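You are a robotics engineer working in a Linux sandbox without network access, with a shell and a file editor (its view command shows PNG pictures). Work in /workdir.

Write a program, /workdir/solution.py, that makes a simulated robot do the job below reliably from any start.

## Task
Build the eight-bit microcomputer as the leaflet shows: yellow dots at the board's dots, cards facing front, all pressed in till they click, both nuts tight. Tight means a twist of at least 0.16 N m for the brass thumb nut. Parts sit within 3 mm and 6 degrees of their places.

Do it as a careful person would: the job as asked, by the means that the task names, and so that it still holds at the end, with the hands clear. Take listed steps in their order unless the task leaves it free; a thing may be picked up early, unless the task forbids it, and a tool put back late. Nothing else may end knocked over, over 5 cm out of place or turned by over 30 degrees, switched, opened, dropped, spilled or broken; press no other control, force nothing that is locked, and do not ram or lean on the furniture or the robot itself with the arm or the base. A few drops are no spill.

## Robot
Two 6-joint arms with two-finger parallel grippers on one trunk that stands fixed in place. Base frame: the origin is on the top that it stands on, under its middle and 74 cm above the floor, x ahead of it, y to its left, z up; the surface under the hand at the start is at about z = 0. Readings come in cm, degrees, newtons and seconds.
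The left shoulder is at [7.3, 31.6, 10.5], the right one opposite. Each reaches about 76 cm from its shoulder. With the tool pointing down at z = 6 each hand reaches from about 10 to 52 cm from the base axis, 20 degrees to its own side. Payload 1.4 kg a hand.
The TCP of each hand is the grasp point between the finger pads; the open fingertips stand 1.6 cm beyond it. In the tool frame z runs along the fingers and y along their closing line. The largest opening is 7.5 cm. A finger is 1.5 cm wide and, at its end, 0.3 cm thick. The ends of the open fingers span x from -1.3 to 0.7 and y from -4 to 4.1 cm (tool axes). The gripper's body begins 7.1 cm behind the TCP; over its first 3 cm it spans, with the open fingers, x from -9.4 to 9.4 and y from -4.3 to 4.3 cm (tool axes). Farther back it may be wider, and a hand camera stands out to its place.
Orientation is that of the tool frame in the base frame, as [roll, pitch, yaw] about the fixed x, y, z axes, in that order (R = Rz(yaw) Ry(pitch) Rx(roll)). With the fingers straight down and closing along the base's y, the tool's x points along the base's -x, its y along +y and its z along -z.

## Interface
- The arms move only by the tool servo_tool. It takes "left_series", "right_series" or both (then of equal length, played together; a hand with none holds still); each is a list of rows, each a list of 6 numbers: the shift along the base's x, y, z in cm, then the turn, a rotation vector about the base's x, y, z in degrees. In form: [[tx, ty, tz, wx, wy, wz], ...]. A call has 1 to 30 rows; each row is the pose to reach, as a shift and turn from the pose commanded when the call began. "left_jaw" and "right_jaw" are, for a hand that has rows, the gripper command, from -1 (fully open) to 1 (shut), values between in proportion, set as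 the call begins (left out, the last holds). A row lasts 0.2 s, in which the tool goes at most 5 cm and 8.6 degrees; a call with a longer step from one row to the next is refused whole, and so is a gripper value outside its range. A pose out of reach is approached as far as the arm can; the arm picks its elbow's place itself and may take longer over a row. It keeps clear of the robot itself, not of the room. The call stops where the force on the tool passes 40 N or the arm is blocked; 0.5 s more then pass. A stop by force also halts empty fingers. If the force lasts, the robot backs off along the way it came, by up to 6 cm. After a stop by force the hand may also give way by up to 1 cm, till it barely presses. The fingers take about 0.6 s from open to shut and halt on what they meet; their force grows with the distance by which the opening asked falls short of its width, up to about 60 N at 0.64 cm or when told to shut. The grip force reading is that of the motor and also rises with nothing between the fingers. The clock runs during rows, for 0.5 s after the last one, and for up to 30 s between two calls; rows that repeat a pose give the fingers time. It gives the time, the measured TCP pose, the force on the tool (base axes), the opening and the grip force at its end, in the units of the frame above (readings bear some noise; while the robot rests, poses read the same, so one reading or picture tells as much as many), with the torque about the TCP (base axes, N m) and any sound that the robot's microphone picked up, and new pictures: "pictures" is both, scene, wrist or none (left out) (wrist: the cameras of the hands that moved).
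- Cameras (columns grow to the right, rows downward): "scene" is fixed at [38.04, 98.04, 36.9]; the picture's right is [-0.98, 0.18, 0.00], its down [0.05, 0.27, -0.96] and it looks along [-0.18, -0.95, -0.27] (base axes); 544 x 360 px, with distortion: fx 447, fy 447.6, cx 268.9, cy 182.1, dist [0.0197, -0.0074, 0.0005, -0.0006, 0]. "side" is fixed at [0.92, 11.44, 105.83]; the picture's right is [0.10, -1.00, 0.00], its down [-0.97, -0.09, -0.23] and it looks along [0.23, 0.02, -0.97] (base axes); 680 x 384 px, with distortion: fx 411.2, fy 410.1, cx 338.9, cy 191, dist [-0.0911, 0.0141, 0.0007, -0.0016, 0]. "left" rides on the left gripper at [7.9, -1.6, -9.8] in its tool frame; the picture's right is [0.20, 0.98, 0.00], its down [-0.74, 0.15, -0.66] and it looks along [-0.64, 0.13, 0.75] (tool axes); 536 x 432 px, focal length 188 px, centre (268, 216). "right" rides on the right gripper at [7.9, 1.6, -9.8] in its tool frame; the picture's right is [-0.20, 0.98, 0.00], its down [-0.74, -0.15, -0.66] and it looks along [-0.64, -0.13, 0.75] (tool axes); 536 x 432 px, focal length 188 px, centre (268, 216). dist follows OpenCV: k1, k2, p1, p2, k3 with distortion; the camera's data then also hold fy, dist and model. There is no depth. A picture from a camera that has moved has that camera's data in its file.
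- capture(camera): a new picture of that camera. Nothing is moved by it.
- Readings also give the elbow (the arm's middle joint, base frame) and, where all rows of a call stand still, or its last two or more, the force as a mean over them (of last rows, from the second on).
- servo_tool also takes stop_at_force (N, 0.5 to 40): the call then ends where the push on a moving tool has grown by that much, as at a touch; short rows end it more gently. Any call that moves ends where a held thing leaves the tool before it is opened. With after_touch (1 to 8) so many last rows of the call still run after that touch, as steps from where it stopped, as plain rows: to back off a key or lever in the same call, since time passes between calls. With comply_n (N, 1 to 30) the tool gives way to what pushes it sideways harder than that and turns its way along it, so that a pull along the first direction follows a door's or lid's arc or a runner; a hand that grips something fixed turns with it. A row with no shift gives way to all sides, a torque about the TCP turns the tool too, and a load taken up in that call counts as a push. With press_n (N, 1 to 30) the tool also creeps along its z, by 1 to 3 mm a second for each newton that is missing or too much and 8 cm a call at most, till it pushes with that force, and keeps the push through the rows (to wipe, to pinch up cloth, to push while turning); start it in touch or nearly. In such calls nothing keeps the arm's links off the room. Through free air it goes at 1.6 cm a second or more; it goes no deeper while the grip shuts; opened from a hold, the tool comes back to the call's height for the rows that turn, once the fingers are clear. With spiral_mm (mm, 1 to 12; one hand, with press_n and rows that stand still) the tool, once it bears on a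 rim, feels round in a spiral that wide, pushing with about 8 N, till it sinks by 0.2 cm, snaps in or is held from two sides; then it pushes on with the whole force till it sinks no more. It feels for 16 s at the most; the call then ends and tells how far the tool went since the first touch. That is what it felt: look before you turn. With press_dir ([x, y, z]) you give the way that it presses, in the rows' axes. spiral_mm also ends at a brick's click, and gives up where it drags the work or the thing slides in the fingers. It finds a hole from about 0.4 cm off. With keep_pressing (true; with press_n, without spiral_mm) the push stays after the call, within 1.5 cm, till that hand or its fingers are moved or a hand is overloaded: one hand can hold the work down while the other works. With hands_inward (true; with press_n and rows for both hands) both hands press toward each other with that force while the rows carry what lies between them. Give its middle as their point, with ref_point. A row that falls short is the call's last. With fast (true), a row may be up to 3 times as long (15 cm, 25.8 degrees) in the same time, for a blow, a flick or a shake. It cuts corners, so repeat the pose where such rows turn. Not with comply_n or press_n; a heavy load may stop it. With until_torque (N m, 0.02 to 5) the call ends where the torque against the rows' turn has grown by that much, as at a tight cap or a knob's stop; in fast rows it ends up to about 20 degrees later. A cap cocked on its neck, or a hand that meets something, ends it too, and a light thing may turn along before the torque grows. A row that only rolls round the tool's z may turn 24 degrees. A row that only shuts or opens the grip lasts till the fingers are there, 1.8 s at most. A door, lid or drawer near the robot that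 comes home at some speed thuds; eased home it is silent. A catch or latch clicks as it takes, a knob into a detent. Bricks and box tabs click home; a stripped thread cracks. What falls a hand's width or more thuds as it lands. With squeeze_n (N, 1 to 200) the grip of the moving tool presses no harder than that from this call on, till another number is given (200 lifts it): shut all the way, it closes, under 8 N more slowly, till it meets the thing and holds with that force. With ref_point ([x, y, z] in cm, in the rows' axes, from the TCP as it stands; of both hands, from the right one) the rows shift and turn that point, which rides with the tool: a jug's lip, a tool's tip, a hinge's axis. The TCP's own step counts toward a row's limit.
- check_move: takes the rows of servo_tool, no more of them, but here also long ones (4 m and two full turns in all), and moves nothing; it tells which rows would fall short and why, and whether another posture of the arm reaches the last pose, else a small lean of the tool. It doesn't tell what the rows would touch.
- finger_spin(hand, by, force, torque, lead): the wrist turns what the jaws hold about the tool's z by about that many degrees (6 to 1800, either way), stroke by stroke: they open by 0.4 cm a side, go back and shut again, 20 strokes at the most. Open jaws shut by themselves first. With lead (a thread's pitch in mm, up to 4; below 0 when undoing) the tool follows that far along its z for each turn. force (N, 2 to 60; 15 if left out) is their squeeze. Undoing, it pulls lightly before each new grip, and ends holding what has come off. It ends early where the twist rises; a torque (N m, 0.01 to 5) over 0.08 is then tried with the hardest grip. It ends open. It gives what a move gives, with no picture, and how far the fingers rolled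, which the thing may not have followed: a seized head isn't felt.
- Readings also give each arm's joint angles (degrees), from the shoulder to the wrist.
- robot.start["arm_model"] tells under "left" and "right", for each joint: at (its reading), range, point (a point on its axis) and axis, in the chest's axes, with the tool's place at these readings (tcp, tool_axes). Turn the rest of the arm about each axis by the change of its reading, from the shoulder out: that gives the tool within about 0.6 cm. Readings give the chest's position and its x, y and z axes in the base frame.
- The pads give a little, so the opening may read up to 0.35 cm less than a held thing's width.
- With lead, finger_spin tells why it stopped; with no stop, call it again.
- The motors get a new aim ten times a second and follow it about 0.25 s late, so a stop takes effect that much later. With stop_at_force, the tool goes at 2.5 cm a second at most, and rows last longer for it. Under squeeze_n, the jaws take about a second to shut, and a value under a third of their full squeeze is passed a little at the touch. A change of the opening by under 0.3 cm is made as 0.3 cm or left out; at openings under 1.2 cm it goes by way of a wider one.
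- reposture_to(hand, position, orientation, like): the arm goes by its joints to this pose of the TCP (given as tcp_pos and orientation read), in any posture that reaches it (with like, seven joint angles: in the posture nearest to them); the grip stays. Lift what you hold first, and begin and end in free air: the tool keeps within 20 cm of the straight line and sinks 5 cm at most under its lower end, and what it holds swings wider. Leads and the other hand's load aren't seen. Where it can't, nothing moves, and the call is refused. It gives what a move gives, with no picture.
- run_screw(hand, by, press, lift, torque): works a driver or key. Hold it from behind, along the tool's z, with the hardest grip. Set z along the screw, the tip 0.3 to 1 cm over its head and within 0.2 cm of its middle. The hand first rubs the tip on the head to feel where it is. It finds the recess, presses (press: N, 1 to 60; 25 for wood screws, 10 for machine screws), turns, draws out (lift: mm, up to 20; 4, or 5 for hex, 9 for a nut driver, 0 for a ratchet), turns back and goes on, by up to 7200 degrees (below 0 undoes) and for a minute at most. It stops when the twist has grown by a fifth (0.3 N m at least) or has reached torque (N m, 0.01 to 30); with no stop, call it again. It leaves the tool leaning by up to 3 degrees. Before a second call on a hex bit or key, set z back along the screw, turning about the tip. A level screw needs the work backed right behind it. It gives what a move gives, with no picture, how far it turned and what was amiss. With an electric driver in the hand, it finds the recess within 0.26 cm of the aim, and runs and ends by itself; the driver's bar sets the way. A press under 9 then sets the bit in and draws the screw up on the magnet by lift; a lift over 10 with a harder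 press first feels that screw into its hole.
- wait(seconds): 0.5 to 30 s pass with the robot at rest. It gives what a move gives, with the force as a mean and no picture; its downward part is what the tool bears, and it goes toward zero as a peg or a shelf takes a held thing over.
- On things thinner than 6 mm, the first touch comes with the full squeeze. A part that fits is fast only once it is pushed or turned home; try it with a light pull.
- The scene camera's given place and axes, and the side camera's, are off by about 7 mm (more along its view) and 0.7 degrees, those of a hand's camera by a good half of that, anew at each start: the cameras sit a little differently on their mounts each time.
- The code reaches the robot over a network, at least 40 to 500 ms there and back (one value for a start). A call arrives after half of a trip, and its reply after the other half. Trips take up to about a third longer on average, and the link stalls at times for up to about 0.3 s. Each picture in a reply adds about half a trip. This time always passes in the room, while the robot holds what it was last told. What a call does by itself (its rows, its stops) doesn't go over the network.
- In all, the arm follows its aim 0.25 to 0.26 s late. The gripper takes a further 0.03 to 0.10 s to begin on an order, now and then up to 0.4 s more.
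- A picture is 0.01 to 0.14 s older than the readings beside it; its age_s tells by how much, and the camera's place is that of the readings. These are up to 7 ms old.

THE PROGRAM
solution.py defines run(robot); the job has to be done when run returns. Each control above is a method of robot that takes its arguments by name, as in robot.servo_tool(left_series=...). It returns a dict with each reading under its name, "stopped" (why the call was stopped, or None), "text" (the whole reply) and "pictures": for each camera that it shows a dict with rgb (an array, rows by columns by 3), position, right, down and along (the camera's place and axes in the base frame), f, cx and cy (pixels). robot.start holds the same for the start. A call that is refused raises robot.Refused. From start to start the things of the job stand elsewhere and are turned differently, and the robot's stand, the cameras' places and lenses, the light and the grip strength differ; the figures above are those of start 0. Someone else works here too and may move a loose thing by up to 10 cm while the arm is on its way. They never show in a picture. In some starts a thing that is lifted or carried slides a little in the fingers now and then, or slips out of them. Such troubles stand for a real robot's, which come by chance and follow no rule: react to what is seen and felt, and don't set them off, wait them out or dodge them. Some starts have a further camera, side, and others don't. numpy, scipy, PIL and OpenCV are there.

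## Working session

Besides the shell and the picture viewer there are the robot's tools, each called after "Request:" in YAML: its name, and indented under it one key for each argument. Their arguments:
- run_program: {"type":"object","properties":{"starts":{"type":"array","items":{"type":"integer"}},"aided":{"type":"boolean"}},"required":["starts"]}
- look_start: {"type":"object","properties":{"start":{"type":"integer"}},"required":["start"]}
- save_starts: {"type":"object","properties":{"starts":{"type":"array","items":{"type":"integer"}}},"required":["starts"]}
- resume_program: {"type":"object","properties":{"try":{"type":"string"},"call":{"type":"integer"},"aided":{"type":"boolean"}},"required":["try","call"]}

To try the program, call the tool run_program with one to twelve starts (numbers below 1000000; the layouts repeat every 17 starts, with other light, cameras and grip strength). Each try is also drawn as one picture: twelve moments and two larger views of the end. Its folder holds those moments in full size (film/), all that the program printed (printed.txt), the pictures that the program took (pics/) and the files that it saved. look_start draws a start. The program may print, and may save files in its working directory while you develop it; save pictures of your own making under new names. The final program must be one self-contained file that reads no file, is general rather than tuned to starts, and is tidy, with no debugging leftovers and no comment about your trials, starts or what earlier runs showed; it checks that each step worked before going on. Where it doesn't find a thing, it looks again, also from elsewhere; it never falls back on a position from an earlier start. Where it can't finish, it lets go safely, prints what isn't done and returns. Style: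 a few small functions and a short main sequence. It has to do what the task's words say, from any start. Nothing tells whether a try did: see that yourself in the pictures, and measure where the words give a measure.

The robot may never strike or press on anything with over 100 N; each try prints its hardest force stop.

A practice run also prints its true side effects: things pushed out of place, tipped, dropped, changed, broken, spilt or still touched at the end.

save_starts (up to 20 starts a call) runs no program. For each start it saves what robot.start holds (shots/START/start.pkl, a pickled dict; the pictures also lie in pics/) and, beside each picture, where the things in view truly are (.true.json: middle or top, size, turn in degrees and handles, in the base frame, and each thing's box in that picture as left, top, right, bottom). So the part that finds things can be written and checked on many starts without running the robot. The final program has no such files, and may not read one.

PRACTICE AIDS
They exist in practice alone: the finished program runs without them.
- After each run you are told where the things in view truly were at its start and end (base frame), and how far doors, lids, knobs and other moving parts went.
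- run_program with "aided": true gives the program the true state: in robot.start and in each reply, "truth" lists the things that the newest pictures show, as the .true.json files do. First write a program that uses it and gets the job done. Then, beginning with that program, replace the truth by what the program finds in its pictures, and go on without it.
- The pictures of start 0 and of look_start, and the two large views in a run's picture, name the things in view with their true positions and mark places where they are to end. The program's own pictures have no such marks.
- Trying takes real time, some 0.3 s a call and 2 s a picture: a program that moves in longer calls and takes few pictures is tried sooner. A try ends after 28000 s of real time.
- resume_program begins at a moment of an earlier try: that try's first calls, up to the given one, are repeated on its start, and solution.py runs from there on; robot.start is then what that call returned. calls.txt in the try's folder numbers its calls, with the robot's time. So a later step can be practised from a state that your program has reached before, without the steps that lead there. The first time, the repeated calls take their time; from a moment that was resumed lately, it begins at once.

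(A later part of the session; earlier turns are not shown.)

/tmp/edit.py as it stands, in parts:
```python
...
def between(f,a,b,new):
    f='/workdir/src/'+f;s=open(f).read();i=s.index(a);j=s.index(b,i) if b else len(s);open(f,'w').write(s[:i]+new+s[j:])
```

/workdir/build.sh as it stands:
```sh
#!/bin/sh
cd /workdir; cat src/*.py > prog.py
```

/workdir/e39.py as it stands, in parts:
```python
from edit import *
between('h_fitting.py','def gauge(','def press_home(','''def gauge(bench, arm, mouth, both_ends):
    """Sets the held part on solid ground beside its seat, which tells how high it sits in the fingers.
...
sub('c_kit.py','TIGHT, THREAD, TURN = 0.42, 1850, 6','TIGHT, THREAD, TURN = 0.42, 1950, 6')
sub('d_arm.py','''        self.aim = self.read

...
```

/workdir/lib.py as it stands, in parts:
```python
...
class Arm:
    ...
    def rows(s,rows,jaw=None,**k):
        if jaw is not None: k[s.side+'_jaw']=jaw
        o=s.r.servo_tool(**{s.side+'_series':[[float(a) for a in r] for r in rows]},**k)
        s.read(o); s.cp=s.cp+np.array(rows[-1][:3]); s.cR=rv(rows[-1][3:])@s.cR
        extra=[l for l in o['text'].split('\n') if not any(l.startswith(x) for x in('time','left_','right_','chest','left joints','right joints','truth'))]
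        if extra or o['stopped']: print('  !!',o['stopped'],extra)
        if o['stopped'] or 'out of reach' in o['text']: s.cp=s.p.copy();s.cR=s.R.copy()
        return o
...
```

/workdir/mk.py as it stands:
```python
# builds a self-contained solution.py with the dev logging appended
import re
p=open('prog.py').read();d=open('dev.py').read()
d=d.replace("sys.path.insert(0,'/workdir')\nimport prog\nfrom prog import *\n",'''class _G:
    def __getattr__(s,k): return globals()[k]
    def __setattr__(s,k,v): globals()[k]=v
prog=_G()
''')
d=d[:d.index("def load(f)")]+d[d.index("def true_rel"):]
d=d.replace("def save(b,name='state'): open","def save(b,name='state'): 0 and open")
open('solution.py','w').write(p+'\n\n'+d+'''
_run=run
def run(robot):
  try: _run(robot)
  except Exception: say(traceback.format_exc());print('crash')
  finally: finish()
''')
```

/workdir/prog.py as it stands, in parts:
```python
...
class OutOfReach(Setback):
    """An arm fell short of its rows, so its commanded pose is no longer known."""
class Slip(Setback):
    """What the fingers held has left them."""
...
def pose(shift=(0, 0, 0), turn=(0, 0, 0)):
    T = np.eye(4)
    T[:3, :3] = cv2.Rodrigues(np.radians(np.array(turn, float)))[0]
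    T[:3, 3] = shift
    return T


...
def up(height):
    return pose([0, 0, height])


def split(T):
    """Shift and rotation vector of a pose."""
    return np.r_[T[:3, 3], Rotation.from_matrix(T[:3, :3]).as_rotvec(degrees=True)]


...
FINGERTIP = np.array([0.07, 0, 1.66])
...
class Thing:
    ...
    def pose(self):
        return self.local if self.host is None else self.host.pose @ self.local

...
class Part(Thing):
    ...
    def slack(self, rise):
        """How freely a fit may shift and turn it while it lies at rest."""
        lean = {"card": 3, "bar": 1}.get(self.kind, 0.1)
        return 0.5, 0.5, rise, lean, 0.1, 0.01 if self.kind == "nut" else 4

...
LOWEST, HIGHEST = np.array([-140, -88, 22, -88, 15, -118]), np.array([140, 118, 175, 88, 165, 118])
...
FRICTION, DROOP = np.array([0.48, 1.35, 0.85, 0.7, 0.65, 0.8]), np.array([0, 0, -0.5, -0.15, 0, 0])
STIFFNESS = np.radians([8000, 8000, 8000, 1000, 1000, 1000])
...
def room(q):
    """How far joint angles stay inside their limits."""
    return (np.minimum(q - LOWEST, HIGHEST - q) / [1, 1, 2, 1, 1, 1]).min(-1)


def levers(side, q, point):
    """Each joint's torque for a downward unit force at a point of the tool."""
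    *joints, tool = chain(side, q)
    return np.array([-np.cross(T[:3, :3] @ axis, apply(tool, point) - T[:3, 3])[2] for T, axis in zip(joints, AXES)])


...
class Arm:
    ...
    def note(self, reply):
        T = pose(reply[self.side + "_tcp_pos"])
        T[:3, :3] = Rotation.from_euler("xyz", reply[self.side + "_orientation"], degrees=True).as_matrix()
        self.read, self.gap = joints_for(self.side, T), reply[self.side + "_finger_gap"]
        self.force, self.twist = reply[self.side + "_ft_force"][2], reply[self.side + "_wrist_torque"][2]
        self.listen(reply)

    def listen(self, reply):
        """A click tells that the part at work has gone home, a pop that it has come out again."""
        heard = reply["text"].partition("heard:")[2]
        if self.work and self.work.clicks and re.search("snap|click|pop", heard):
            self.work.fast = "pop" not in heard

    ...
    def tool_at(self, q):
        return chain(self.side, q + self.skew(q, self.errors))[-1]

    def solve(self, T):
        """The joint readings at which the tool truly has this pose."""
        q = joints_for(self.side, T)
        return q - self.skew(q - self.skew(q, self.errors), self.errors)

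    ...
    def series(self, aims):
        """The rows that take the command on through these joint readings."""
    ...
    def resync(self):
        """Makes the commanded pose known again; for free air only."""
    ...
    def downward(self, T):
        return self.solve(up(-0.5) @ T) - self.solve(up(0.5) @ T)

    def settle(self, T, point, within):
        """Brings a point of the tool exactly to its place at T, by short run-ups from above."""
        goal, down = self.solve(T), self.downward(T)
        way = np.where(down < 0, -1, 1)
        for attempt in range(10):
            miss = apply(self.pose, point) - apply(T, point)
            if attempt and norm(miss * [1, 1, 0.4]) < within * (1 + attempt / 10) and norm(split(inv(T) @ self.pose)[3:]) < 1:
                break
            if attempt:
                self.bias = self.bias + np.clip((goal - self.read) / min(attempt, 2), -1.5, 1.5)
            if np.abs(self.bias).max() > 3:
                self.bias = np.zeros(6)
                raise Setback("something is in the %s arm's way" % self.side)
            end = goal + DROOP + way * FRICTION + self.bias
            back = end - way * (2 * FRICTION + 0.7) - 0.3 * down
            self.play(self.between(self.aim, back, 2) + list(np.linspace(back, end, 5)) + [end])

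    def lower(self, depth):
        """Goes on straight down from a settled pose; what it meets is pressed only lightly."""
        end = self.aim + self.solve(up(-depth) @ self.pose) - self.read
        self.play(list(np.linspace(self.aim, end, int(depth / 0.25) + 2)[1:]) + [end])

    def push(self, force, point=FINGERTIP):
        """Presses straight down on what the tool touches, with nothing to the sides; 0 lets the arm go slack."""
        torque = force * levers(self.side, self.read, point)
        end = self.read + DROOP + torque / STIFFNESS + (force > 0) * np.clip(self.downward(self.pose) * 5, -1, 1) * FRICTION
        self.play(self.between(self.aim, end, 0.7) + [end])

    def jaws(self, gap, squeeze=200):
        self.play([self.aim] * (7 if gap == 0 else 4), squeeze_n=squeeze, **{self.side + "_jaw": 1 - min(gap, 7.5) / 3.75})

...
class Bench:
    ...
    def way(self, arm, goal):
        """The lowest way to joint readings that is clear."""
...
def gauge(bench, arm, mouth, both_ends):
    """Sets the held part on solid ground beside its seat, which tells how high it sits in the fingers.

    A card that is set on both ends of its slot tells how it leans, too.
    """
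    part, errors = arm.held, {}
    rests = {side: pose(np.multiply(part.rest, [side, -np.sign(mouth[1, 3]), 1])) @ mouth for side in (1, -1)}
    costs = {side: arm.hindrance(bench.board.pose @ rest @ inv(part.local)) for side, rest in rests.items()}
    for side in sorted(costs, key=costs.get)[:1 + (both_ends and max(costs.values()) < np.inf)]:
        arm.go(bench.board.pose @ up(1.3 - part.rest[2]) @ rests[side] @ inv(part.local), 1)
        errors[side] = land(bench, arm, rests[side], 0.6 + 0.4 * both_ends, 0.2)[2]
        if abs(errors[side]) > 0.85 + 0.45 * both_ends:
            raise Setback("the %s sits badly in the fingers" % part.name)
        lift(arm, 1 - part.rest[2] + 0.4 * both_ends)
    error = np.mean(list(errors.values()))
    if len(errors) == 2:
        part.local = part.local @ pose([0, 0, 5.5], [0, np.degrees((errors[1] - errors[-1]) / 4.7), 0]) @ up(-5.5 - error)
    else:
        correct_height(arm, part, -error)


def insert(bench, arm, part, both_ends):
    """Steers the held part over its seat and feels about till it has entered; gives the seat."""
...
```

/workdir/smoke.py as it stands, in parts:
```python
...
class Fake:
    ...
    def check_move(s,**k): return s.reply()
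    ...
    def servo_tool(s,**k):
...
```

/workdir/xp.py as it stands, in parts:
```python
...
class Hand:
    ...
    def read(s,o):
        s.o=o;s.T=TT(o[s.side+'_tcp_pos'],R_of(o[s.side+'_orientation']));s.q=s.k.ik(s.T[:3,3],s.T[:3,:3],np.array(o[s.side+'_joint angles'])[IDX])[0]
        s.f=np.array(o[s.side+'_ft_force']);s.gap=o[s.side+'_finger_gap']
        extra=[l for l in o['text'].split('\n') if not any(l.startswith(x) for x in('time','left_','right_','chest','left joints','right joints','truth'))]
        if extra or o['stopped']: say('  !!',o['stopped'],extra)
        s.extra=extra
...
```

```bash
cd /workdir; cat dev.py | head -220; grep SETBACK runs/038_*/log.txt runs/035_*/log.txt | cut -c1-150
```

```text
import sys,pickle,time,os,traceback,zlib
sys.path.insert(0,'/workdir')
import prog
from prog import *
np.set_printoptions(precision=2,suppress=True,linewidth=200)
LOG=open('log.txt','w');ROBOT=[None];N=[0];LAST={};T0=time.time()
def now(): return getattr(ROBOT[0],'_n',1)-1+N[0]
def say(*a): print('[%s]'%now(),*[str(x).replace('np.float64','') for x in a],file=LOG,flush=True)
def wrap(cls,name):
    def deco(f):
        old=getattr(cls,name)
        setattr(cls,name,lambda *a,**k:f(old,*a,**k));return f
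    return deco
@wrap(Arm,'note')
def _(old,s,o):
    old(s,o);ROBOT[0]=s.robot;s.F=np.array(o[s.side+'_ft_force']);s.M=np.array(o[s.side+'_wrist_torque']);s.t=o['time'];s.ff=o[s.side+'_finger_force']
    extra=[l for l in o['text'].split('\n') if not any(l.startswith(x) for x in('time','left_','right_','chest','left joints','right joints','truth','stops so','stopped'))]
    if (extra or o['stopped']) and o is not s.robot.start: say('  !!',o['stopped'],extra)
Arm.__getstate__=lambda s:{k:v for k,v in s.__dict__.items() if k not in('robot','image')}
Arm.__copy__=lambda s:(lambda c:(c.__dict__.update(s.__dict__),c)[1])(Arm.__new__(Arm))
@wrap(Arm,'snap')
def _(old,s):
    robot=s.robot;got=[]
    class Spy:
        def capture(_,**k): got.append(robot.capture(**k));return got[0]
    s.robot=Spy();old(s);s.robot=robot;s.n=now();s.truth=got[0].get('truth')
    LAST.setdefault('snaps',[]).append(dict(n=s.n,side=s.side,read=s.read,gap=s.gap,mount=s.mount,gain=s.gain,errors=s.errors.copy(),truth=s.truth,held=s.held and (s.held.name,s.held.local)))
def draw(image,hidden,model,T,z=2,crop=(0,0,536,262)):
    im=cv2.resize(np.ascontiguousarray(image.astype(np.uint8)[...,::-1]),None,fx=z,fy=z,interpolation=cv2.INTER_CUBIC)
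    pts,out,step=model.edges(T,hidden)
    if len(pts):
        uv,n,w=nearest_edges(image,T,pts,out,step,1);r=((uv-pixels(apply(T,pts)))*n).sum(1);w=w/(1+(r/.45)**2)**2
        for p,k in zip((pixels(apply(T,pts))+.5)*z-.5,w): cv2.circle(im,tuple(int(round(a*16)) for a in p),10,(255,255,0) if k>.3 else (0,0,255),-1,cv2.LINE_AA,4)
    return im[crop[1]*z:crop[3]*z,crop[0]*z:crop[2]*z][::-1,::-1]
@wrap(prog,'track')
def _(old,image,hidden,model,start,*a):
    T,q=old(image,hidden,model,start,*a);LAST['track']=(image,hidden,model,T);LAST['q']=q;return T,q
def dump(tag,z=2,crop=(0,0,536,262)):
    cv2.imwrite('%04d_%s.jpg'%(now(),tag.replace(' ','_')),draw(*LAST['track'],z=z,crop=crop),[1,88])
def _keep(arm,thing): LAST.setdefault('fits',[]).append(dict(n=arm.n,side=arm.side,name=thing.name,T=LAST['track'][3],q=LAST['q'],on={p.name:p.local for p in BENCH[0].parts if p.host is thing},host=getattr(thing.host,'name',None) or getattr(thing.host,'side',None)))
BENCH=[None]
@wrap(Arm,'settle')
def _(old,s,T,point,*a,**k):
    n=now();r=old(s,T,point,*a,**k);say('   settle',now()-n,apply(s.pose,point)-apply(T,point),split(inv(T)@s.pose)[3:],'bias',s.bias);return r
@wrap(Arm,'push')
def _(old,s,F,*a):
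    P=s.pose;r=old(s,F,*a)
    if F: say('   push',F,s.F,apply(s.pose,FINGERTIP)-apply(P,FINGERTIP))
@wrap(Arm,'jaws')
def _(old,s,gap,*a):
    old(s,gap,*a)
    if gap==0: say('   grip',s.gap,s.ff)
@wrap(Arm,'follow')
def _(old,s,path,*a,**k):
    old(s,path,*a,**k)
    if k or (len(path)==1 and s.gap<2.5 and not s.held): say('   turn',s.twist,s.aim-s.read,s.gap)
@wrap(prog,'plan')
def _(old,b,part):
    t=time.time();r=old(b,part);g=r[1];say(' plan',part.name,r[0].side,'tilt %.0f'%np.degrees(np.arccos(-g[2,2])),r[0].solve(part.pose@g),None if r[2] is None else split(r[2]),'%.1fs'%(time.time()-t));return r
@wrap(prog,'strokes')
def _(old,b,part):
    r=old(b,part);say(' strokes',r[0].side,len(r[1])*6,'tilt %.0f'%np.degrees(np.arccos(-r[1][0][2,2])));return r
@wrap(prog,'stroke')
def _(old,b,arm,part,tools):
    r=old(b,arm,part,tools);say('  stroke',r,part.turned);return r
@wrap(prog,'start_thread')
def _(old,arm,part):
    P=arm.pose;old(arm,part);say('  started',part.turned,arm.F,arm.twist,'dz %.2f'%(apply(arm.pose,FINGERTIP)-apply(P,FINGERTIP))[2])
@wrap(prog,'opening')
def _(old,b,part,T):
    r=old(b,part,T);say('   opening +%.1f'%(r-part.width));return r
for name in('insert','press_top','tighten','set_down','grip','gauge','swivel','recover','locate','withdraw'):
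    wrap(prog,name)(lambda old,*a,name=name,**k:(say(' '+name),old(*a,**k))[1])
@wrap(prog,'gauge')
def _(old,b,arm,mouth,both):
    L=arm.held.local;old(b,arm,mouth,both)
    if both: say('  gauged both',split(inv(L)@arm.held.local))
@wrap(prog,'fit')
def _(old,b,part):
    BENCH[0]=b;save(b);say('FIT',part.name,'real %.0f cpu %.0f'%(time.time()-T0,time.process_time()))
    try: return old(b,part)
    except Setback as e: say('SETBACK',e);raise
@wrap(prog,'recover')
def _(old,b,part,*a):
    try: return old(b,part,*a)
    except Setback as e: say('SETBACK in recover',e);raise
@wrap(prog,'best')
def _(old,fits):
    r=old(fits);LAST['best']=r;return r
def note_fit(arm,thing,kind):
    f=LAST['best']
    LAST.setdefault('fits',[]).append(dict(n=arm.n,side=arm.side,name=thing.name,kind=kind,T=inv(arm.camera)@thing.pose,q=f.quality,w=f.worth,on={p.name:p.local for p in BENCH[0].parts if p.host is thing},host=getattr(thing.host,'name',None) or getattr(thing.host,'side',None)))
@wrap(Bench,'see_stand')
def _(old,b,arm,stand,reach=0):
    BENCH[0]=b;P=stand.pose;r=old(b,arm,stand,reach);f=LAST['best'];note_fit(arm,stand,'stand')
    say('    see',stand.name,'' if r else 'NOT','w %.2f q %.2f'%f[:2],reach or '',split(inv(P)@stand.pose));return r
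@wrap(Bench,'see_part')
def _(old,b,arm,part,*a):
    P=part.pose;r=old(b,arm,part,*a);f=LAST['best'];note_fit(arm,part,'part')
    say('    see',part.name,'' if r else 'NOT','w %.2f q %.2f'%f[:2],split(inv(P)@part.pose)[[0,1,2,5]]);return r
@wrap(Bench,'see_held')
def _(old,b,arm):
    part=arm.held;P=part.pose;old(b,arm);f=LAST['best'];note_fit(arm,part,'held')
    tr=true_rel(getattr(arm,'truth',None),part);e=split(inv(b.board.pose@part.seat)@part.pose)
    say('    held','w %.2f q %.2f'%f[:2],'moved %.2f'%norm((part.pose-P)[:3,3]),'rel',e[[0,1,2,5]],'true',tr)
@wrap(prog,'land')
def _(old,b,arm,T,*a,**k):
    r=old(b,arm,T,*a,**k);say('  landed',(T-arm.held.seat)[:3,3],'miss',r,'true',true_rel(getattr(arm,'truth',None),arm.held));return r
@wrap(prog,'correct_height')
def _(old,arm,part,rise): say('  height %.2f'%rise);old(arm,part,rise)
@wrap(Arm,'hindrance')
def _(old,s,T):
    robot=s.robot;got=[]
    class Spy:
        def check_move(_,**k): got.append(robot.check_move(**k));return got[0]
    s.robot=Spy();r=old(s,T);s.robot=robot
    if r or 'short' in got[0]['text']: say('   hindrance',s.side,s.solve(T),r,got[0]['text'][:200])
    return r
@wrap(prog,'by_seat')
def _(old,b,part):
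    r=old(b,part);say('  by_seat',r,split(inv(b.board.pose@part.seat)@part.pose));return r
@wrap(prog,'line_up')
def _(old,b,view,guess):
    r=old(b,view,guess);say('  line_up %.2f/%.2f'%r[:2],split(inv(guess)@r.pose),[round(c.local[1,3]/4.2) for c in b.rack.cards]);return r
@wrap(Arm,'listen')
def _(old,s,o):
    old(s,o)
    if 'heard' in o['text'] and s.side+'_tcp_pos' not in o: say('  !! heard in capture',o['text'][-60:])
@wrap(Bench,'sight')
def _(old,b,arm,thing,places,slack,tries=1,*a,**k):
    r=old(b,arm,thing,places,slack,tries,*a,**k)
    if tries==5: say('  confirm',thing.name,['%.2f/%.2f'%f[:2] for f in r],split(max(r,key=lambda f:f.worth).pose) if r else '')
    return r
@wrap(Arm,'calibrate')
def _(old,s,views): old(s,views);say('mount',s.side,split(s.mount@inv(MOUNTS[s.side])),'gain',s.gain)
@wrap(prog,'facing')
def _(old,view,card):
    r=old(view,card)
    if r: say('    facing',card.name,'%.2f'%r)
    return r
@wrap(prog,'find_loose')
def _(old,b,parts,points):
    old(b,parts,points)
    for p in parts: say('  found',p.name,getattr(p.host,'name',None),split(p.local)[[0,1,2,5]])
@wrap(prog,'survey')
def _(old,b):
    BENCH[0]=b;old(b);say('SURVEYED',[split(t.pose)[[0,1,5]] for t in b.stands+[b.parts[12]]],[round(c.local[1,3],1) for c in b.rack.cards])
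@wrap(prog,'draw_card')
def _(old,b,arm,card,slot):
    n=now();old(b,arm,card,slot);f=LAST['best']
    say('  drawn',now()-n,'slot %.1f'%slot[1,3],'w %.2f q %.2f'%f[:2],split(inv(b.rack.pose@slot)@f.pose@slot),'dist %.2f'%norm((f.pose@slot-card.pose)[:3,3]))
def save(b,name='state'): open('%s_%d.pkl'%(name,now()),'wb').write(zlib.compress(pickle.dumps(b)))
def finish():
    pickle.dump({k:LAST.get(k) for k in('snaps','fits')},open('data.pkl','wb'));say('END real %.0f cpu %.0f'%(time.time()-T0,time.process_time()))
def load(f):
    b=pickle.loads(zlib.decompress(open('/workdir/runs/'+f,'rb').read()))
    for k,a in enumerate(b.arms): a.errors=b.state[10*k:10*k+10]
    return b
def resume(robot,f):
    b=load(f);N[0]=int(f[:-4].split('_')[-1])
    for a in b.arms: a.robot=robot;a.note(robot.start)
    return b
LAY=pickle.load(open('/workdir/layouts.pkl','rb'))
def layout(robot):
    B=[t for t in robot.start['truth'] if 'main' in t['name']][0]
    return min(range(17),key=lambda k:norm(np.array([t for t in LAY[k] if 'main' in t['name']][0]['centre'])-B['centre']))
def cheat(b,lay):
    L=LAY[lay]
    g=lambda n:[flat(*t['centre'][:2],t['yaw'],t['foot_top_z'][0]) for t in L if n in t['name']]
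    b.board.put(g('main')[0]);b.tray.put(g('processor')[0]@flat(3.09,-4.77,0,-.4));b.rack.put(g('red c')[0]@flat(0,.12,0,-.8))
    src=[g('processor')[0],*g('memory'),g('window')[0],g('timer')[0],g('clock')[0],g('relay')[0]]+[g(c[0].split()[0]+' c')[0]@pose([0,.12,0],[2.3,0,0]) for c in CARDS]+g('bar')+g('nut')
    for p,T in zip(b.parts,src): p.put(T,dict(chip=b.tray,nut=b.tray,card=b.rack,bar=None)[p.kind])
def true_rel(truth,part):
    B=[t for t in truth or [] if 'main' in t['name']]
    if not B: return None
    S=flat(*B[0]['centre'][:2],B[0]['yaw'])@part.seat
    w=part.name.split();key=w[0]+' c' if part.kind=='card' else w[-2] if w[-1]=='chip' else w[-1]
    C=[t for t in truth if key in t['name']]
    if not C: return None
    c=min(C,key=lambda t:norm(t['centre'][:2]-S[:2,3]))
    return np.r_[apply(inv(S),[*c['centre'][:2],c['foot_top_z'][0]]),(c['yaw']-B[0]['yaw']+180)%360-180,c['tilt']]
runs/038_start179/log.txt:[779] SETBACK the fingers don't meet the ground beside the back nut
runs/038_start182/log.txt:[257] SETBACK the window chip is not where it should be
runs/038_start183/log.txt:[841] SETBACK the bar is not where it should be
runs/038_start184/log.txt:[407] SETBACK the window chip is not where it should be
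runs/038_start186/log.txt:[178] SETBACK the processor does not enter
runs/038_start186/log.txt:[832] SETBACK the blue card may stand askew
runs/035_start154/log.txt:[430] SETBACK the clock is not where it should be
runs/035_start154/log.txt:[622] SETBACK the left arm fell short
runs/035_start154/log.txt:[830] SETBACK the left arm was stopped in row 3 (left hand): the force on the tool passed its limit at 40 N (the readings ar
runs/035_start157/log.txt:[853] SETBACK the back nut is not where it should be
runs/035_start159/log.txt:[349] SETBACK the left arm fell short
runs/035_start163/log.txt:[774] SETBACK the bar is not where it should be
runs/035_start163/log.txt:[903] SETBACK no arm can bring the bar to its place
runs/035_start163/log.txt:[1007] SETBACK in recover the bar is not to be seen
runs/035_start163/log.txt:[1017] SETBACK no arm can bring the bar to its place
runs/035_start163/log.txt:[1116] SETBACK in recover the bar is not to be seen
runs/035_start163/log.txt:[1228] SETBACK in recover the bar is not to be seen
runs/035_start163/log.txt:[1326] SETBACK in recover the bar is not to be seen
runs/035_start163/log.txt:[1429] SETBACK in recover the bar is not to be seen
runs/035_start163/log.txt:[1533] SETBACK no arm can bring the bar to its place
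runs/035_start163/log.txt:[1635] SETBACK in recover the bar is not to be seen
runs/035_start165/log.txt:[112] SETBACK the first memory chip is not where it should be
runs/035_start165/log.txt:[904] SETBACK no arm can bring the bar to its place
runs/035_start165/log.txt:[1117] SETBACK the bar does not enter
runs/035_start167/log.txt:[77] SETBACK the right arm was stopped in row 7 (right hand): the force on the tool passed its limit at 40 N (the readings a
runs/035_start167/log.txt:[249] SETBACK the fingers don't meet the ground beside the first memory chip
runs/035_start167/log.txt:[280] SETBACK the fingers missed the first memory chip
runs/035_start167/log.txt:[305] SETBACK the fingers don't meet the ground beside the first memory chip
runs/035_start167/log.txt:[335] SETBACK the fingers missed the first memory chip
runs/035_start167/log.txt:[358] SETBACK the fingers don't meet the ground beside the first memory chip
runs/035_start167/log.txt:[391] SETBACK the fingers missed the first memory chip
runs/035_start167/log.txt:[418] SETBACK the fingers don't meet the ground beside the first memory chip
runs/035_start167/log.txt:[448] SETBACK the fingers missed the first memory chip
runs/035_start167/log.txt:[473] SETBACK the fingers don't meet the ground beside the first memory chip
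runs/035_start167/log.txt:[501] SETBACK the fingers missed the first memory chip
runs/035_start168/log.txt:[490] SETBACK the window chip does not enter
runs/035_start168/log.txt:[508] SETBACK no clear way for the left arm
runs/035_start169/log.txt:[451] SETBACK the right arm fell short
runs/035_start169/log.txt:[490] SETBACK the relay is not where it should be
runs/035_start169/log.txt:[509] SETBACK in recover the relay is not to be seen
runs/035_start169/log.txt:[526] SETBACK in recover the relay is not to be seen
runs/035_start169/log.txt:[543] SETBACK in recover the relay is not to be seen
runs/035_start169/log.txt:[560] SETBACK in recover the relay is not to be seen
runs/035_start169/log.txt:[577] SETBACK in recover the relay is not to be seen
runs/035_start169/log.txt:[594] SETBACK in recover the relay is not to be seen
runs/035_start169/log.txt:[611] SETBACK in recover the relay is not to be seen
runs/035_start169/log.txt:[628] SETBACK in recover the relay is not to be seen
```

```bash
cd /workdir; cat > /tmp/e1.py <<'EOF'
import sys; sys.path.insert(0,'/workdir')
from edit import *
between('d_arm','    def hindrance(self, T):','    def resync(self):','''    def shortfalls(self, aims):
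        """Which of these joint commands would bring the arm against the robot itself."""
        reply = self.robot.check_move(**self.series(np.clip(aims, LOWEST + 0.3, HIGHEST - 0.3)))
        self.listen(reply)
        return [int(row) - 1 for rows in re.findall(r"short: row ([\\d, ]+)", reply["text"]) for row in rows.split(",")]

    def hindrance(self, T):
        """What it costs that the robot's body or a joint's end is near at a tool pose; endless where it is in the way."""
        shifts = [(0, 0, -0.6)] + [(x, y, z) for z in (-1.3, 2) for x, y in ((1, 0), (0, 1), (-1, 0), (0, -1))]
        near = [self.solve(pose(shift) @ T) + DROOP for shift in shifts]
        aims = [*np.linspace(self.aim, self.solve(up(4) @ T), 7)[1:], *near, self.pressing(self.solve(T), 22)]
        short = self.shortfalls(np.clip(aims, LOWEST + 1, HIGHEST - 1))
        return np.inf if 6 in short else 9 * (sum(row > 4 for row in short) + np.sum(room(np.array(near)) < 2))

    def play(self, aims, wary=False, **options):
        """Commands these joint readings, one to a row; if wary, only those for which the robot's body leaves room."""
        aims, text = np.clip(aims, LOWEST + 0.3, HIGHEST - 0.3), ""
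        for batch in np.split(aims, range(24, len(aims), 24)):
            if wary:
                batch = list(np.delete(batch, self.shortfalls(batch), 0)) or [self.aim]
            reply = self.robot.servo_tool(**self.series(batch), **options)
            self.aim, text = batch[-1], text + reply["text"]
            self.note(reply)
            if reply["stopped"]:
                self.aim, self.astray = self.read, True
                if "until_torque" in options and "torque" in reply["stopped"]:
                    return
                raise (Slip if "left the tool" in reply["stopped"] else Setback)("the %s arm was %s" % (self.side, reply["stopped"]))
            if self.held and self.gap < self.held.width - 0.4:
                raise Slip("the %s slipped out" % self.held.name)
        if "out of reach" in text:
            raise OutOfReach("the %s arm fell short" % self.side)

''')
EOF
cat edit.py; grep -h "would fall short" runs/039_*/log.txt | cut -c60-330 | sed 's/[0-9.]\+/N/g' | sort | uniq -c | sort -rn | head -20; cat smoke.py | head -90
```

```text
def sub(f,a,b,n=1):
    f='/workdir/src/'+f;s=open(f).read();assert a in s,(f,a);open(f,'w').write(s.replace(a,b,n))
def between(f,a,b,new):
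    f='/workdir/src/'+f;s=open(f).read();i=s.index(a);j=s.index(b,i) if b else len(s);open(f,'w').write(s[:i]+new+s[j:])
      8   N] inf left hand would fall short: row N, N, N, N, N, N, N (row N: the arm would meet the robot's body; short by N cm and N degrees; no clear posture reaches the last pose from here; it does with the
      4 N  N] N right hand would fall short: row N, N (row N: the arm would meet the robot's body; short by N cm and N degrees; another posture of the arm reaches the last pose)
      3 N -N] N right hand would fall short: row N, N, N (row N: the arm would meet the robot's body; short by N cm and N degrees; another posture of the arm reaches the last pose)
      3 N -N] N right hand would fall short: row N (row N: the arm would meet the robot's body; short by N cm and N degrees; another posture of the arm reaches the last pose)
      3  N] inf left hand would fall short: row N, N, N, N, N, N, N (row N: the arm would meet the robot's body; short by N cm and N degrees; no clear posture reaches the last pose from here; it does with the
      3  -N] inf left hand would fall short: row N, N, N, N, N, N, N, N, N, N, N, N, N, N, N (row N: the arm would meet the robot's body; short by N cm and N degrees; another posture of the arm reaches the l
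      2 N] inf right hand would fall short: row N, N, N, N, N (row N: the arm would meet the robot's body; short by N cm and N degrees; another posture of the arm reaches the last pose)
      2 N -N] inf left hand would fall short: row N, N, N, N, N, N, N, N, N, N (row N: the arm would meet the robot's body; short by N cm and N degrees; no clear posture reaches the last pose from here; it do
      2 N -N ] N left hand would fall short: row N (row N: the arm would meet the robot's body; short by N cm and N degrees; another posture of the arm reaches the last pose)
      2 N  N] inf right hand would fall short: row N, N, N, N (row N: the arm would meet the robot's body; short by N cm and N degrees; another posture of the arm reaches the last pose)
      2 N  N] N left hand would fall short: row N (row N: the arm would meet the robot's body; short by N cm and N degrees; another posture of the arm reaches the last pose)
      2 N  -N] N right hand would fall short: row N (row N: the arm would meet the robot's body; short by N cm and N degrees; another posture of the arm reaches the last pose)
      2  N] inf left hand would fall short: row N, N, N, N, N (row N: the arm would meet the robot's body; short by N cm and N degrees; another posture of the arm reaches the last pose)
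      2  -N] inf left hand would fall short: row N, N, N, N, N (row N: the arm would meet the robot's body; short by N cm and N degrees; no clear posture reaches the last pose from here; it does with the tool 
      2  -N ] N left hand would fall short: row N, N, N (row N: the arm would meet the robot's body; short by N cm and N degrees; no clear posture reaches the last pose from here; it does with the tool turned
      2    -N] N right hand would fall short: row N, N, N (row N: the arm would meet the robot's body; short by N cm and N degrees; another posture of the arm reaches the last pose)
      1 N ] inf right hand would fall short: row N, N, N, N, N, N, N (row N: the arm would meet the robot's body; short by N cm and N degrees; another posture of the arm reaches the last pose)
      1 N -N] inf right hand would fall short: row N, N, N (row N: the arm would meet the robot's body; short by N cm and N degrees; another posture of the arm reaches the last pose)
      1 N -N] inf left hand would fall short: row N, N, N, N, N, N, N, N, N, N (row N: the arm would meet the robot's body; short by N cm and N degrees; no clear posture reaches the last pose from here; it does
      1 N -N] inf left hand would fall short: row N, N, N, N, N, N, N, N, N (row N: the arm would meet the robot's body; short by N cm and N degrees; no clear posture reaches the last pose from here; it does w
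# kinematic fake robot: catches Python errors in the main flow. usage: smoke.py LAYOUT [p_fail]
import os,sys;os.makedirs('/tmp/smoke',exist_ok=True);os.chdir('/tmp/smoke');sys.path.insert(0,'/workdir')
import dev,prog,random,glob
from dev import *
from PIL import Image
lay=int(sys.argv[1]);PF=float(sys.argv[2]) if len(sys.argv)>2 else 0
class Fake:
    class Refused(Exception): pass
    def __init__(s):
        s.q={k:PARKED[k].copy() for k in PARKED};s.cmd={k:chain(k,s.q[k])[-1] for k in s.q};s.gap=dict(left=7.5,right=7.5);s._n=1;s.tw=0;s.start=s.reply()
    def reply(s,text='',stopped=None):
        o=dict(text=text,stopped=stopped,time=0);s._n+=1
        for k in s.q:
            T=chain(k,s.q[k])[-1];o|={k+'_tcp_pos':T[:3,3],k+'_orientation':Rotation.from_matrix(T[:3,:3]).as_euler('xyz',True),k+'_finger_gap':s.gap[k],k+'_ft_force':[0,0,0],k+'_wrist_torque':[0,0,s.tw],k+'_finger_force':0}
        return o
    def check_move(s,**k): return s.reply()
    def reposture_to(s,hand,**k): s.cmd[hand]=chain(hand,s.q[hand])[-1];return s.reply()
    def capture(s,camera): return s.reply()|dict(pictures={camera:dict(rgb=np.array(Image.open('/workdir/start0/pics/000_%s.png'%camera).convert('RGB')))})
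    def servo_tool(s,**k):
        side='left' if 'left_series' in k else 'right';rows=np.array(k[side+'_series']);b=BENCH[0];arm=b.arms[side=='right'];p=arm.work;text=''
        assert len(rows)<=30
        d=np.diff(np.vstack([np.zeros(6),rows]),axis=0);assert norm(d[:,:3],axis=1).max()<5
        if 'until_torque' in k and p.turned>2100: s.tw=.5;s.cmd[side]=chain(side,s.q[side])[-1];return s.reply('','torque')
        T=pose(turn=rows[-1,3:])@s.cmd[side];T[:3,3]=s.cmd[side][:3,3]+rows[-1,:3];s.cmd[side]=T
        e=joints_for(side,T)-DROOP;st=[f.name for f in traceback.extract_stack()];s.q[side]=q=s.q[side] if 'push' in st else np.clip(s.q[side],e-FRICTION,e+FRICTION)
        P=arm.tool_at(q);low=0
        if arm.held:
            rel=(inv(b.board.pose@p.seat)@P@p.local)[:3,3]
            if 'gauge' in st: low=p.depth+p.rest[2]-rel[2]
            elif 'insert' in st or 'place' in st: low=(0 if p.kind=='bar' else p.depth-.3)-rel[2]
            elif 'set_down' in st: low=(.8 if p.kind=='card' else 0)-(P@p.local)[2,3]
        elif 'feel_ground' in st: low=p.pose[2,3]-apply(P,FINGERTIP)[2]
        if low>0: s.q[side]=arm.solve(up(low)@P)
        if 'press_home' in st and random.random()<.2: text='heard: click'
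        if side+'_jaw' in k: s.gap[side]=3.75*(1-k[side+'_jaw']) or p.width
        s.tw=.5*('stroke' in st and p.turned>2100)
        if p and random.random()<PF: return s.reply('',random.choice(['stopped by force','held thing left the tool']))
        return s.reply(text)
real=prog.survey
def survey(b):
    BENCH[0]=b
    try: real(b) if len(sys.argv)>3 else [prog.look_around(b,a) for a in b.arms]
    except Setback as e: print('survey',e)
    cheat(b,lay);b.rack.home=b.rack.pose
prog.survey=survey
Bench.see_stand=Bench.see_part=lambda *a:True;Bench.see_held=lambda *a:None;prog.sort_cards=lambda *a:None;dev.save=lambda b:None
if len(sys.argv)<4:
    prog.confirm=lambda b,t,g:prog.look_toward(b,g[:3,3])
    def loose(b,parts,points):
        for p in parts:
            prog.look_toward(b,points[0],12)
            if p.host is None and p.source: p.host,p.local=p.source
    prog.find_loose=loose
r=Fake();prog.run(r);print('calls',r._n,[p.name for p in BENCH[0].parts if not p.done]);os.system('grep SETBACK log.txt | cut -d" " -f3- | sort | uniq -c')
```

```bash
cd /workdir; sed -i "s/between('d_arm'/between('d_arm.py'/" /tmp/e1.py; cat >> /tmp/e1.py <<'EOF'
sub('d_arm.py','list(np.linspace(back, end, 5)) + [end])','list(np.linspace(back, end, 5)) + [end], wary=True)')
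sub('d_arm.py','int(depth / 0.25) + 2)[1:]) + [end])','int(depth / 0.25) + 2)[1:]) + [end], wary=True)')
between('d_arm.py','    def push(self','    def jaws(','''    def pressing(self, q, force, point=FINGERTIP):
        """The command with which a point of the tool presses straight down, with nothing to the sides, at these readings."""
        way = np.clip(5 * self.downward(self.tool_at(q)), -1, 1)
        return q + DROOP + force * levers(self.side, q, point) / STIFFNESS + (force > 0) * way * FRICTION

    def push(self, force, point=FINGERTIP):
        """Presses down on what the tool touches; 0 lets the arm go slack."""
        end = self.pressing(self.read, force, point)
        self.play(self.between(self.aim, end, 0.7) + [end], wary=True)

''')
sub('h_fitting.py','both_ends and max(costs.values()) < np.inf','both_ends and max(costs.values()) < 20')
EOF
python /tmp/e1.py && ./build.sh && diff prog_039.py prog.py | head -90; grep -n "\.play(" prog.py
```

```text
544a545,550
>     def shortfalls(self, aims):
>         """Which of these joint commands would bring the arm against the robot itself."""
>         reply = self.robot.check_move(**self.series(np.clip(aims, LOWEST + 0.3, HIGHEST - 0.3)))
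>         self.listen(reply)
>         return [int(row) - 1 for rows in re.findall(r"short: row ([\d, ]+)", reply["text"]) for row in rows.split(",")]
> 
549,552c555,557
<         aims = [*np.linspace(self.aim, self.solve(up(4) @ T), 7)[1:], *near]
<         text = self.robot.check_move(**self.series(np.clip(aims, LOWEST + 1, HIGHEST - 1)))["text"]
<         short = [int(row) for rows in re.findall(r"short: row ([\d, ]+)", text) for row in rows.split(",")]
<         return np.inf if 7 in short else 9 * (sum(row > 5 for row in short) + np.sum(room(np.array(near)) < 2))
---
>         aims = [*np.linspace(self.aim, self.solve(up(4) @ T), 7)[1:], *near, self.pressing(self.solve(T), 22)]
>         short = self.shortfalls(np.clip(aims, LOWEST + 1, HIGHEST - 1))
>         return np.inf if 6 in short else 9 * (sum(row > 4 for row in short) + np.sum(room(np.array(near)) < 2))
554,555c559,560
<     def play(self, aims, **options):
<         """Commands these joint readings, one to a row."""
---
>     def play(self, aims, wary=False, **options):
>         """Commands these joint readings, one to a row; if wary, only those for which the robot's body leaves room."""
557a563,564
>             if wary:
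>                 batch = list(np.delete(batch, self.shortfalls(batch), 0)) or [self.aim]
629c636
<             self.play(self.between(self.aim, back, 2) + list(np.linspace(back, end, 5)) + [end])
---
>             self.play(self.between(self.aim, back, 2) + list(np.linspace(back, end, 5)) + [end], wary=True)
634c641,646
<         self.play(list(np.linspace(self.aim, end, int(depth / 0.25) + 2)[1:]) + [end])
---
>         self.play(list(np.linspace(self.aim, end, int(depth / 0.25) + 2)[1:]) + [end], wary=True)
> 
>     def pressing(self, q, force, point=FINGERTIP):
>         """The command with which a point of the tool presses straight down, with nothing to the sides, at these readings."""
>         way = np.clip(5 * self.downward(self.tool_at(q)), -1, 1)
>         return q + DROOP + force * levers(self.side, q, point) / STIFFNESS + (force > 0) * way * FRICTION
637,640c649,651
<         """Presses straight down on what the tool touches, with nothing to the sides; 0 lets the arm go slack."""
<         torque = force * levers(self.side, self.read, point)
<         end = self.read + DROOP + torque / STIFFNESS + (force > 0) * np.clip(self.downward(self.pose) * 5, -1, 1) * FRICTION
<         self.play(self.between(self.aim, end, 0.7) + [end])
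---
>         """Presses down on what the tool touches; 0 lets the arm go slack."""
>         end = self.pressing(self.read, force, point)
>         self.play(self.between(self.aim, end, 0.7) + [end], wary=True)
1379c1390
<     for side in sorted(costs, key=costs.get)[:1 + (both_ends and max(costs.values()) < np.inf)]:
---
>     for side in sorted(costs, key=costs.get)[:1 + (both_ends and max(costs.values()) < 20)]:
601:        self.play(aims[1:] + aims[-1:], **options)
636:            self.play(self.between(self.aim, back, 2) + list(np.linspace(back, end, 5)) + [end], wary=True)
641:        self.play(list(np.linspace(self.aim, end, int(depth / 0.25) + 2)[1:]) + [end], wary=True)
651:        self.play(self.between(self.aim, end, 0.7) + [end], wary=True)
654:        self.play([self.aim] * (7 if gap == 0 else 4), squeeze_n=squeeze, **{self.side + "_jaw": 1 - min(gap, 7.5) / 3.75})
```

```bash
cd /workdir; export OMP_NUM_THREADS=1; (python smoke.py 7 2>&1 | tail -5) ; (python smoke.py 9 0.002 2>&1 | tail -12); (python smoke.py 0 0 real 2>&1 | tail -5); python mk.py; python -c "import ast;ast.parse(open('solution.py').read())"; wc -l solution.py
```

```text
      1 the blue card may stand askew
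      1 the red card may stand askew
      1 the white card may stand askew
      1 the yellow card may stand askew
calls 1853 []
      1 the left arm was stopped by force
      1 the relay did not click
      1 the right arm was stopped by force
calls 1844 []
      9 in recover the board is not to be seen
      1 the yellow card may stand askew
survey the board is not to be seen
Stopped: the board is not to be seen. Not fitted: yellow card, blue card, white card, black card, bar, back nut, front nut.
calls 1826 ['yellow card', 'blue card', 'white card', 'black card', 'bar', 'back nut', 'front nut']
1821 solution.py
```

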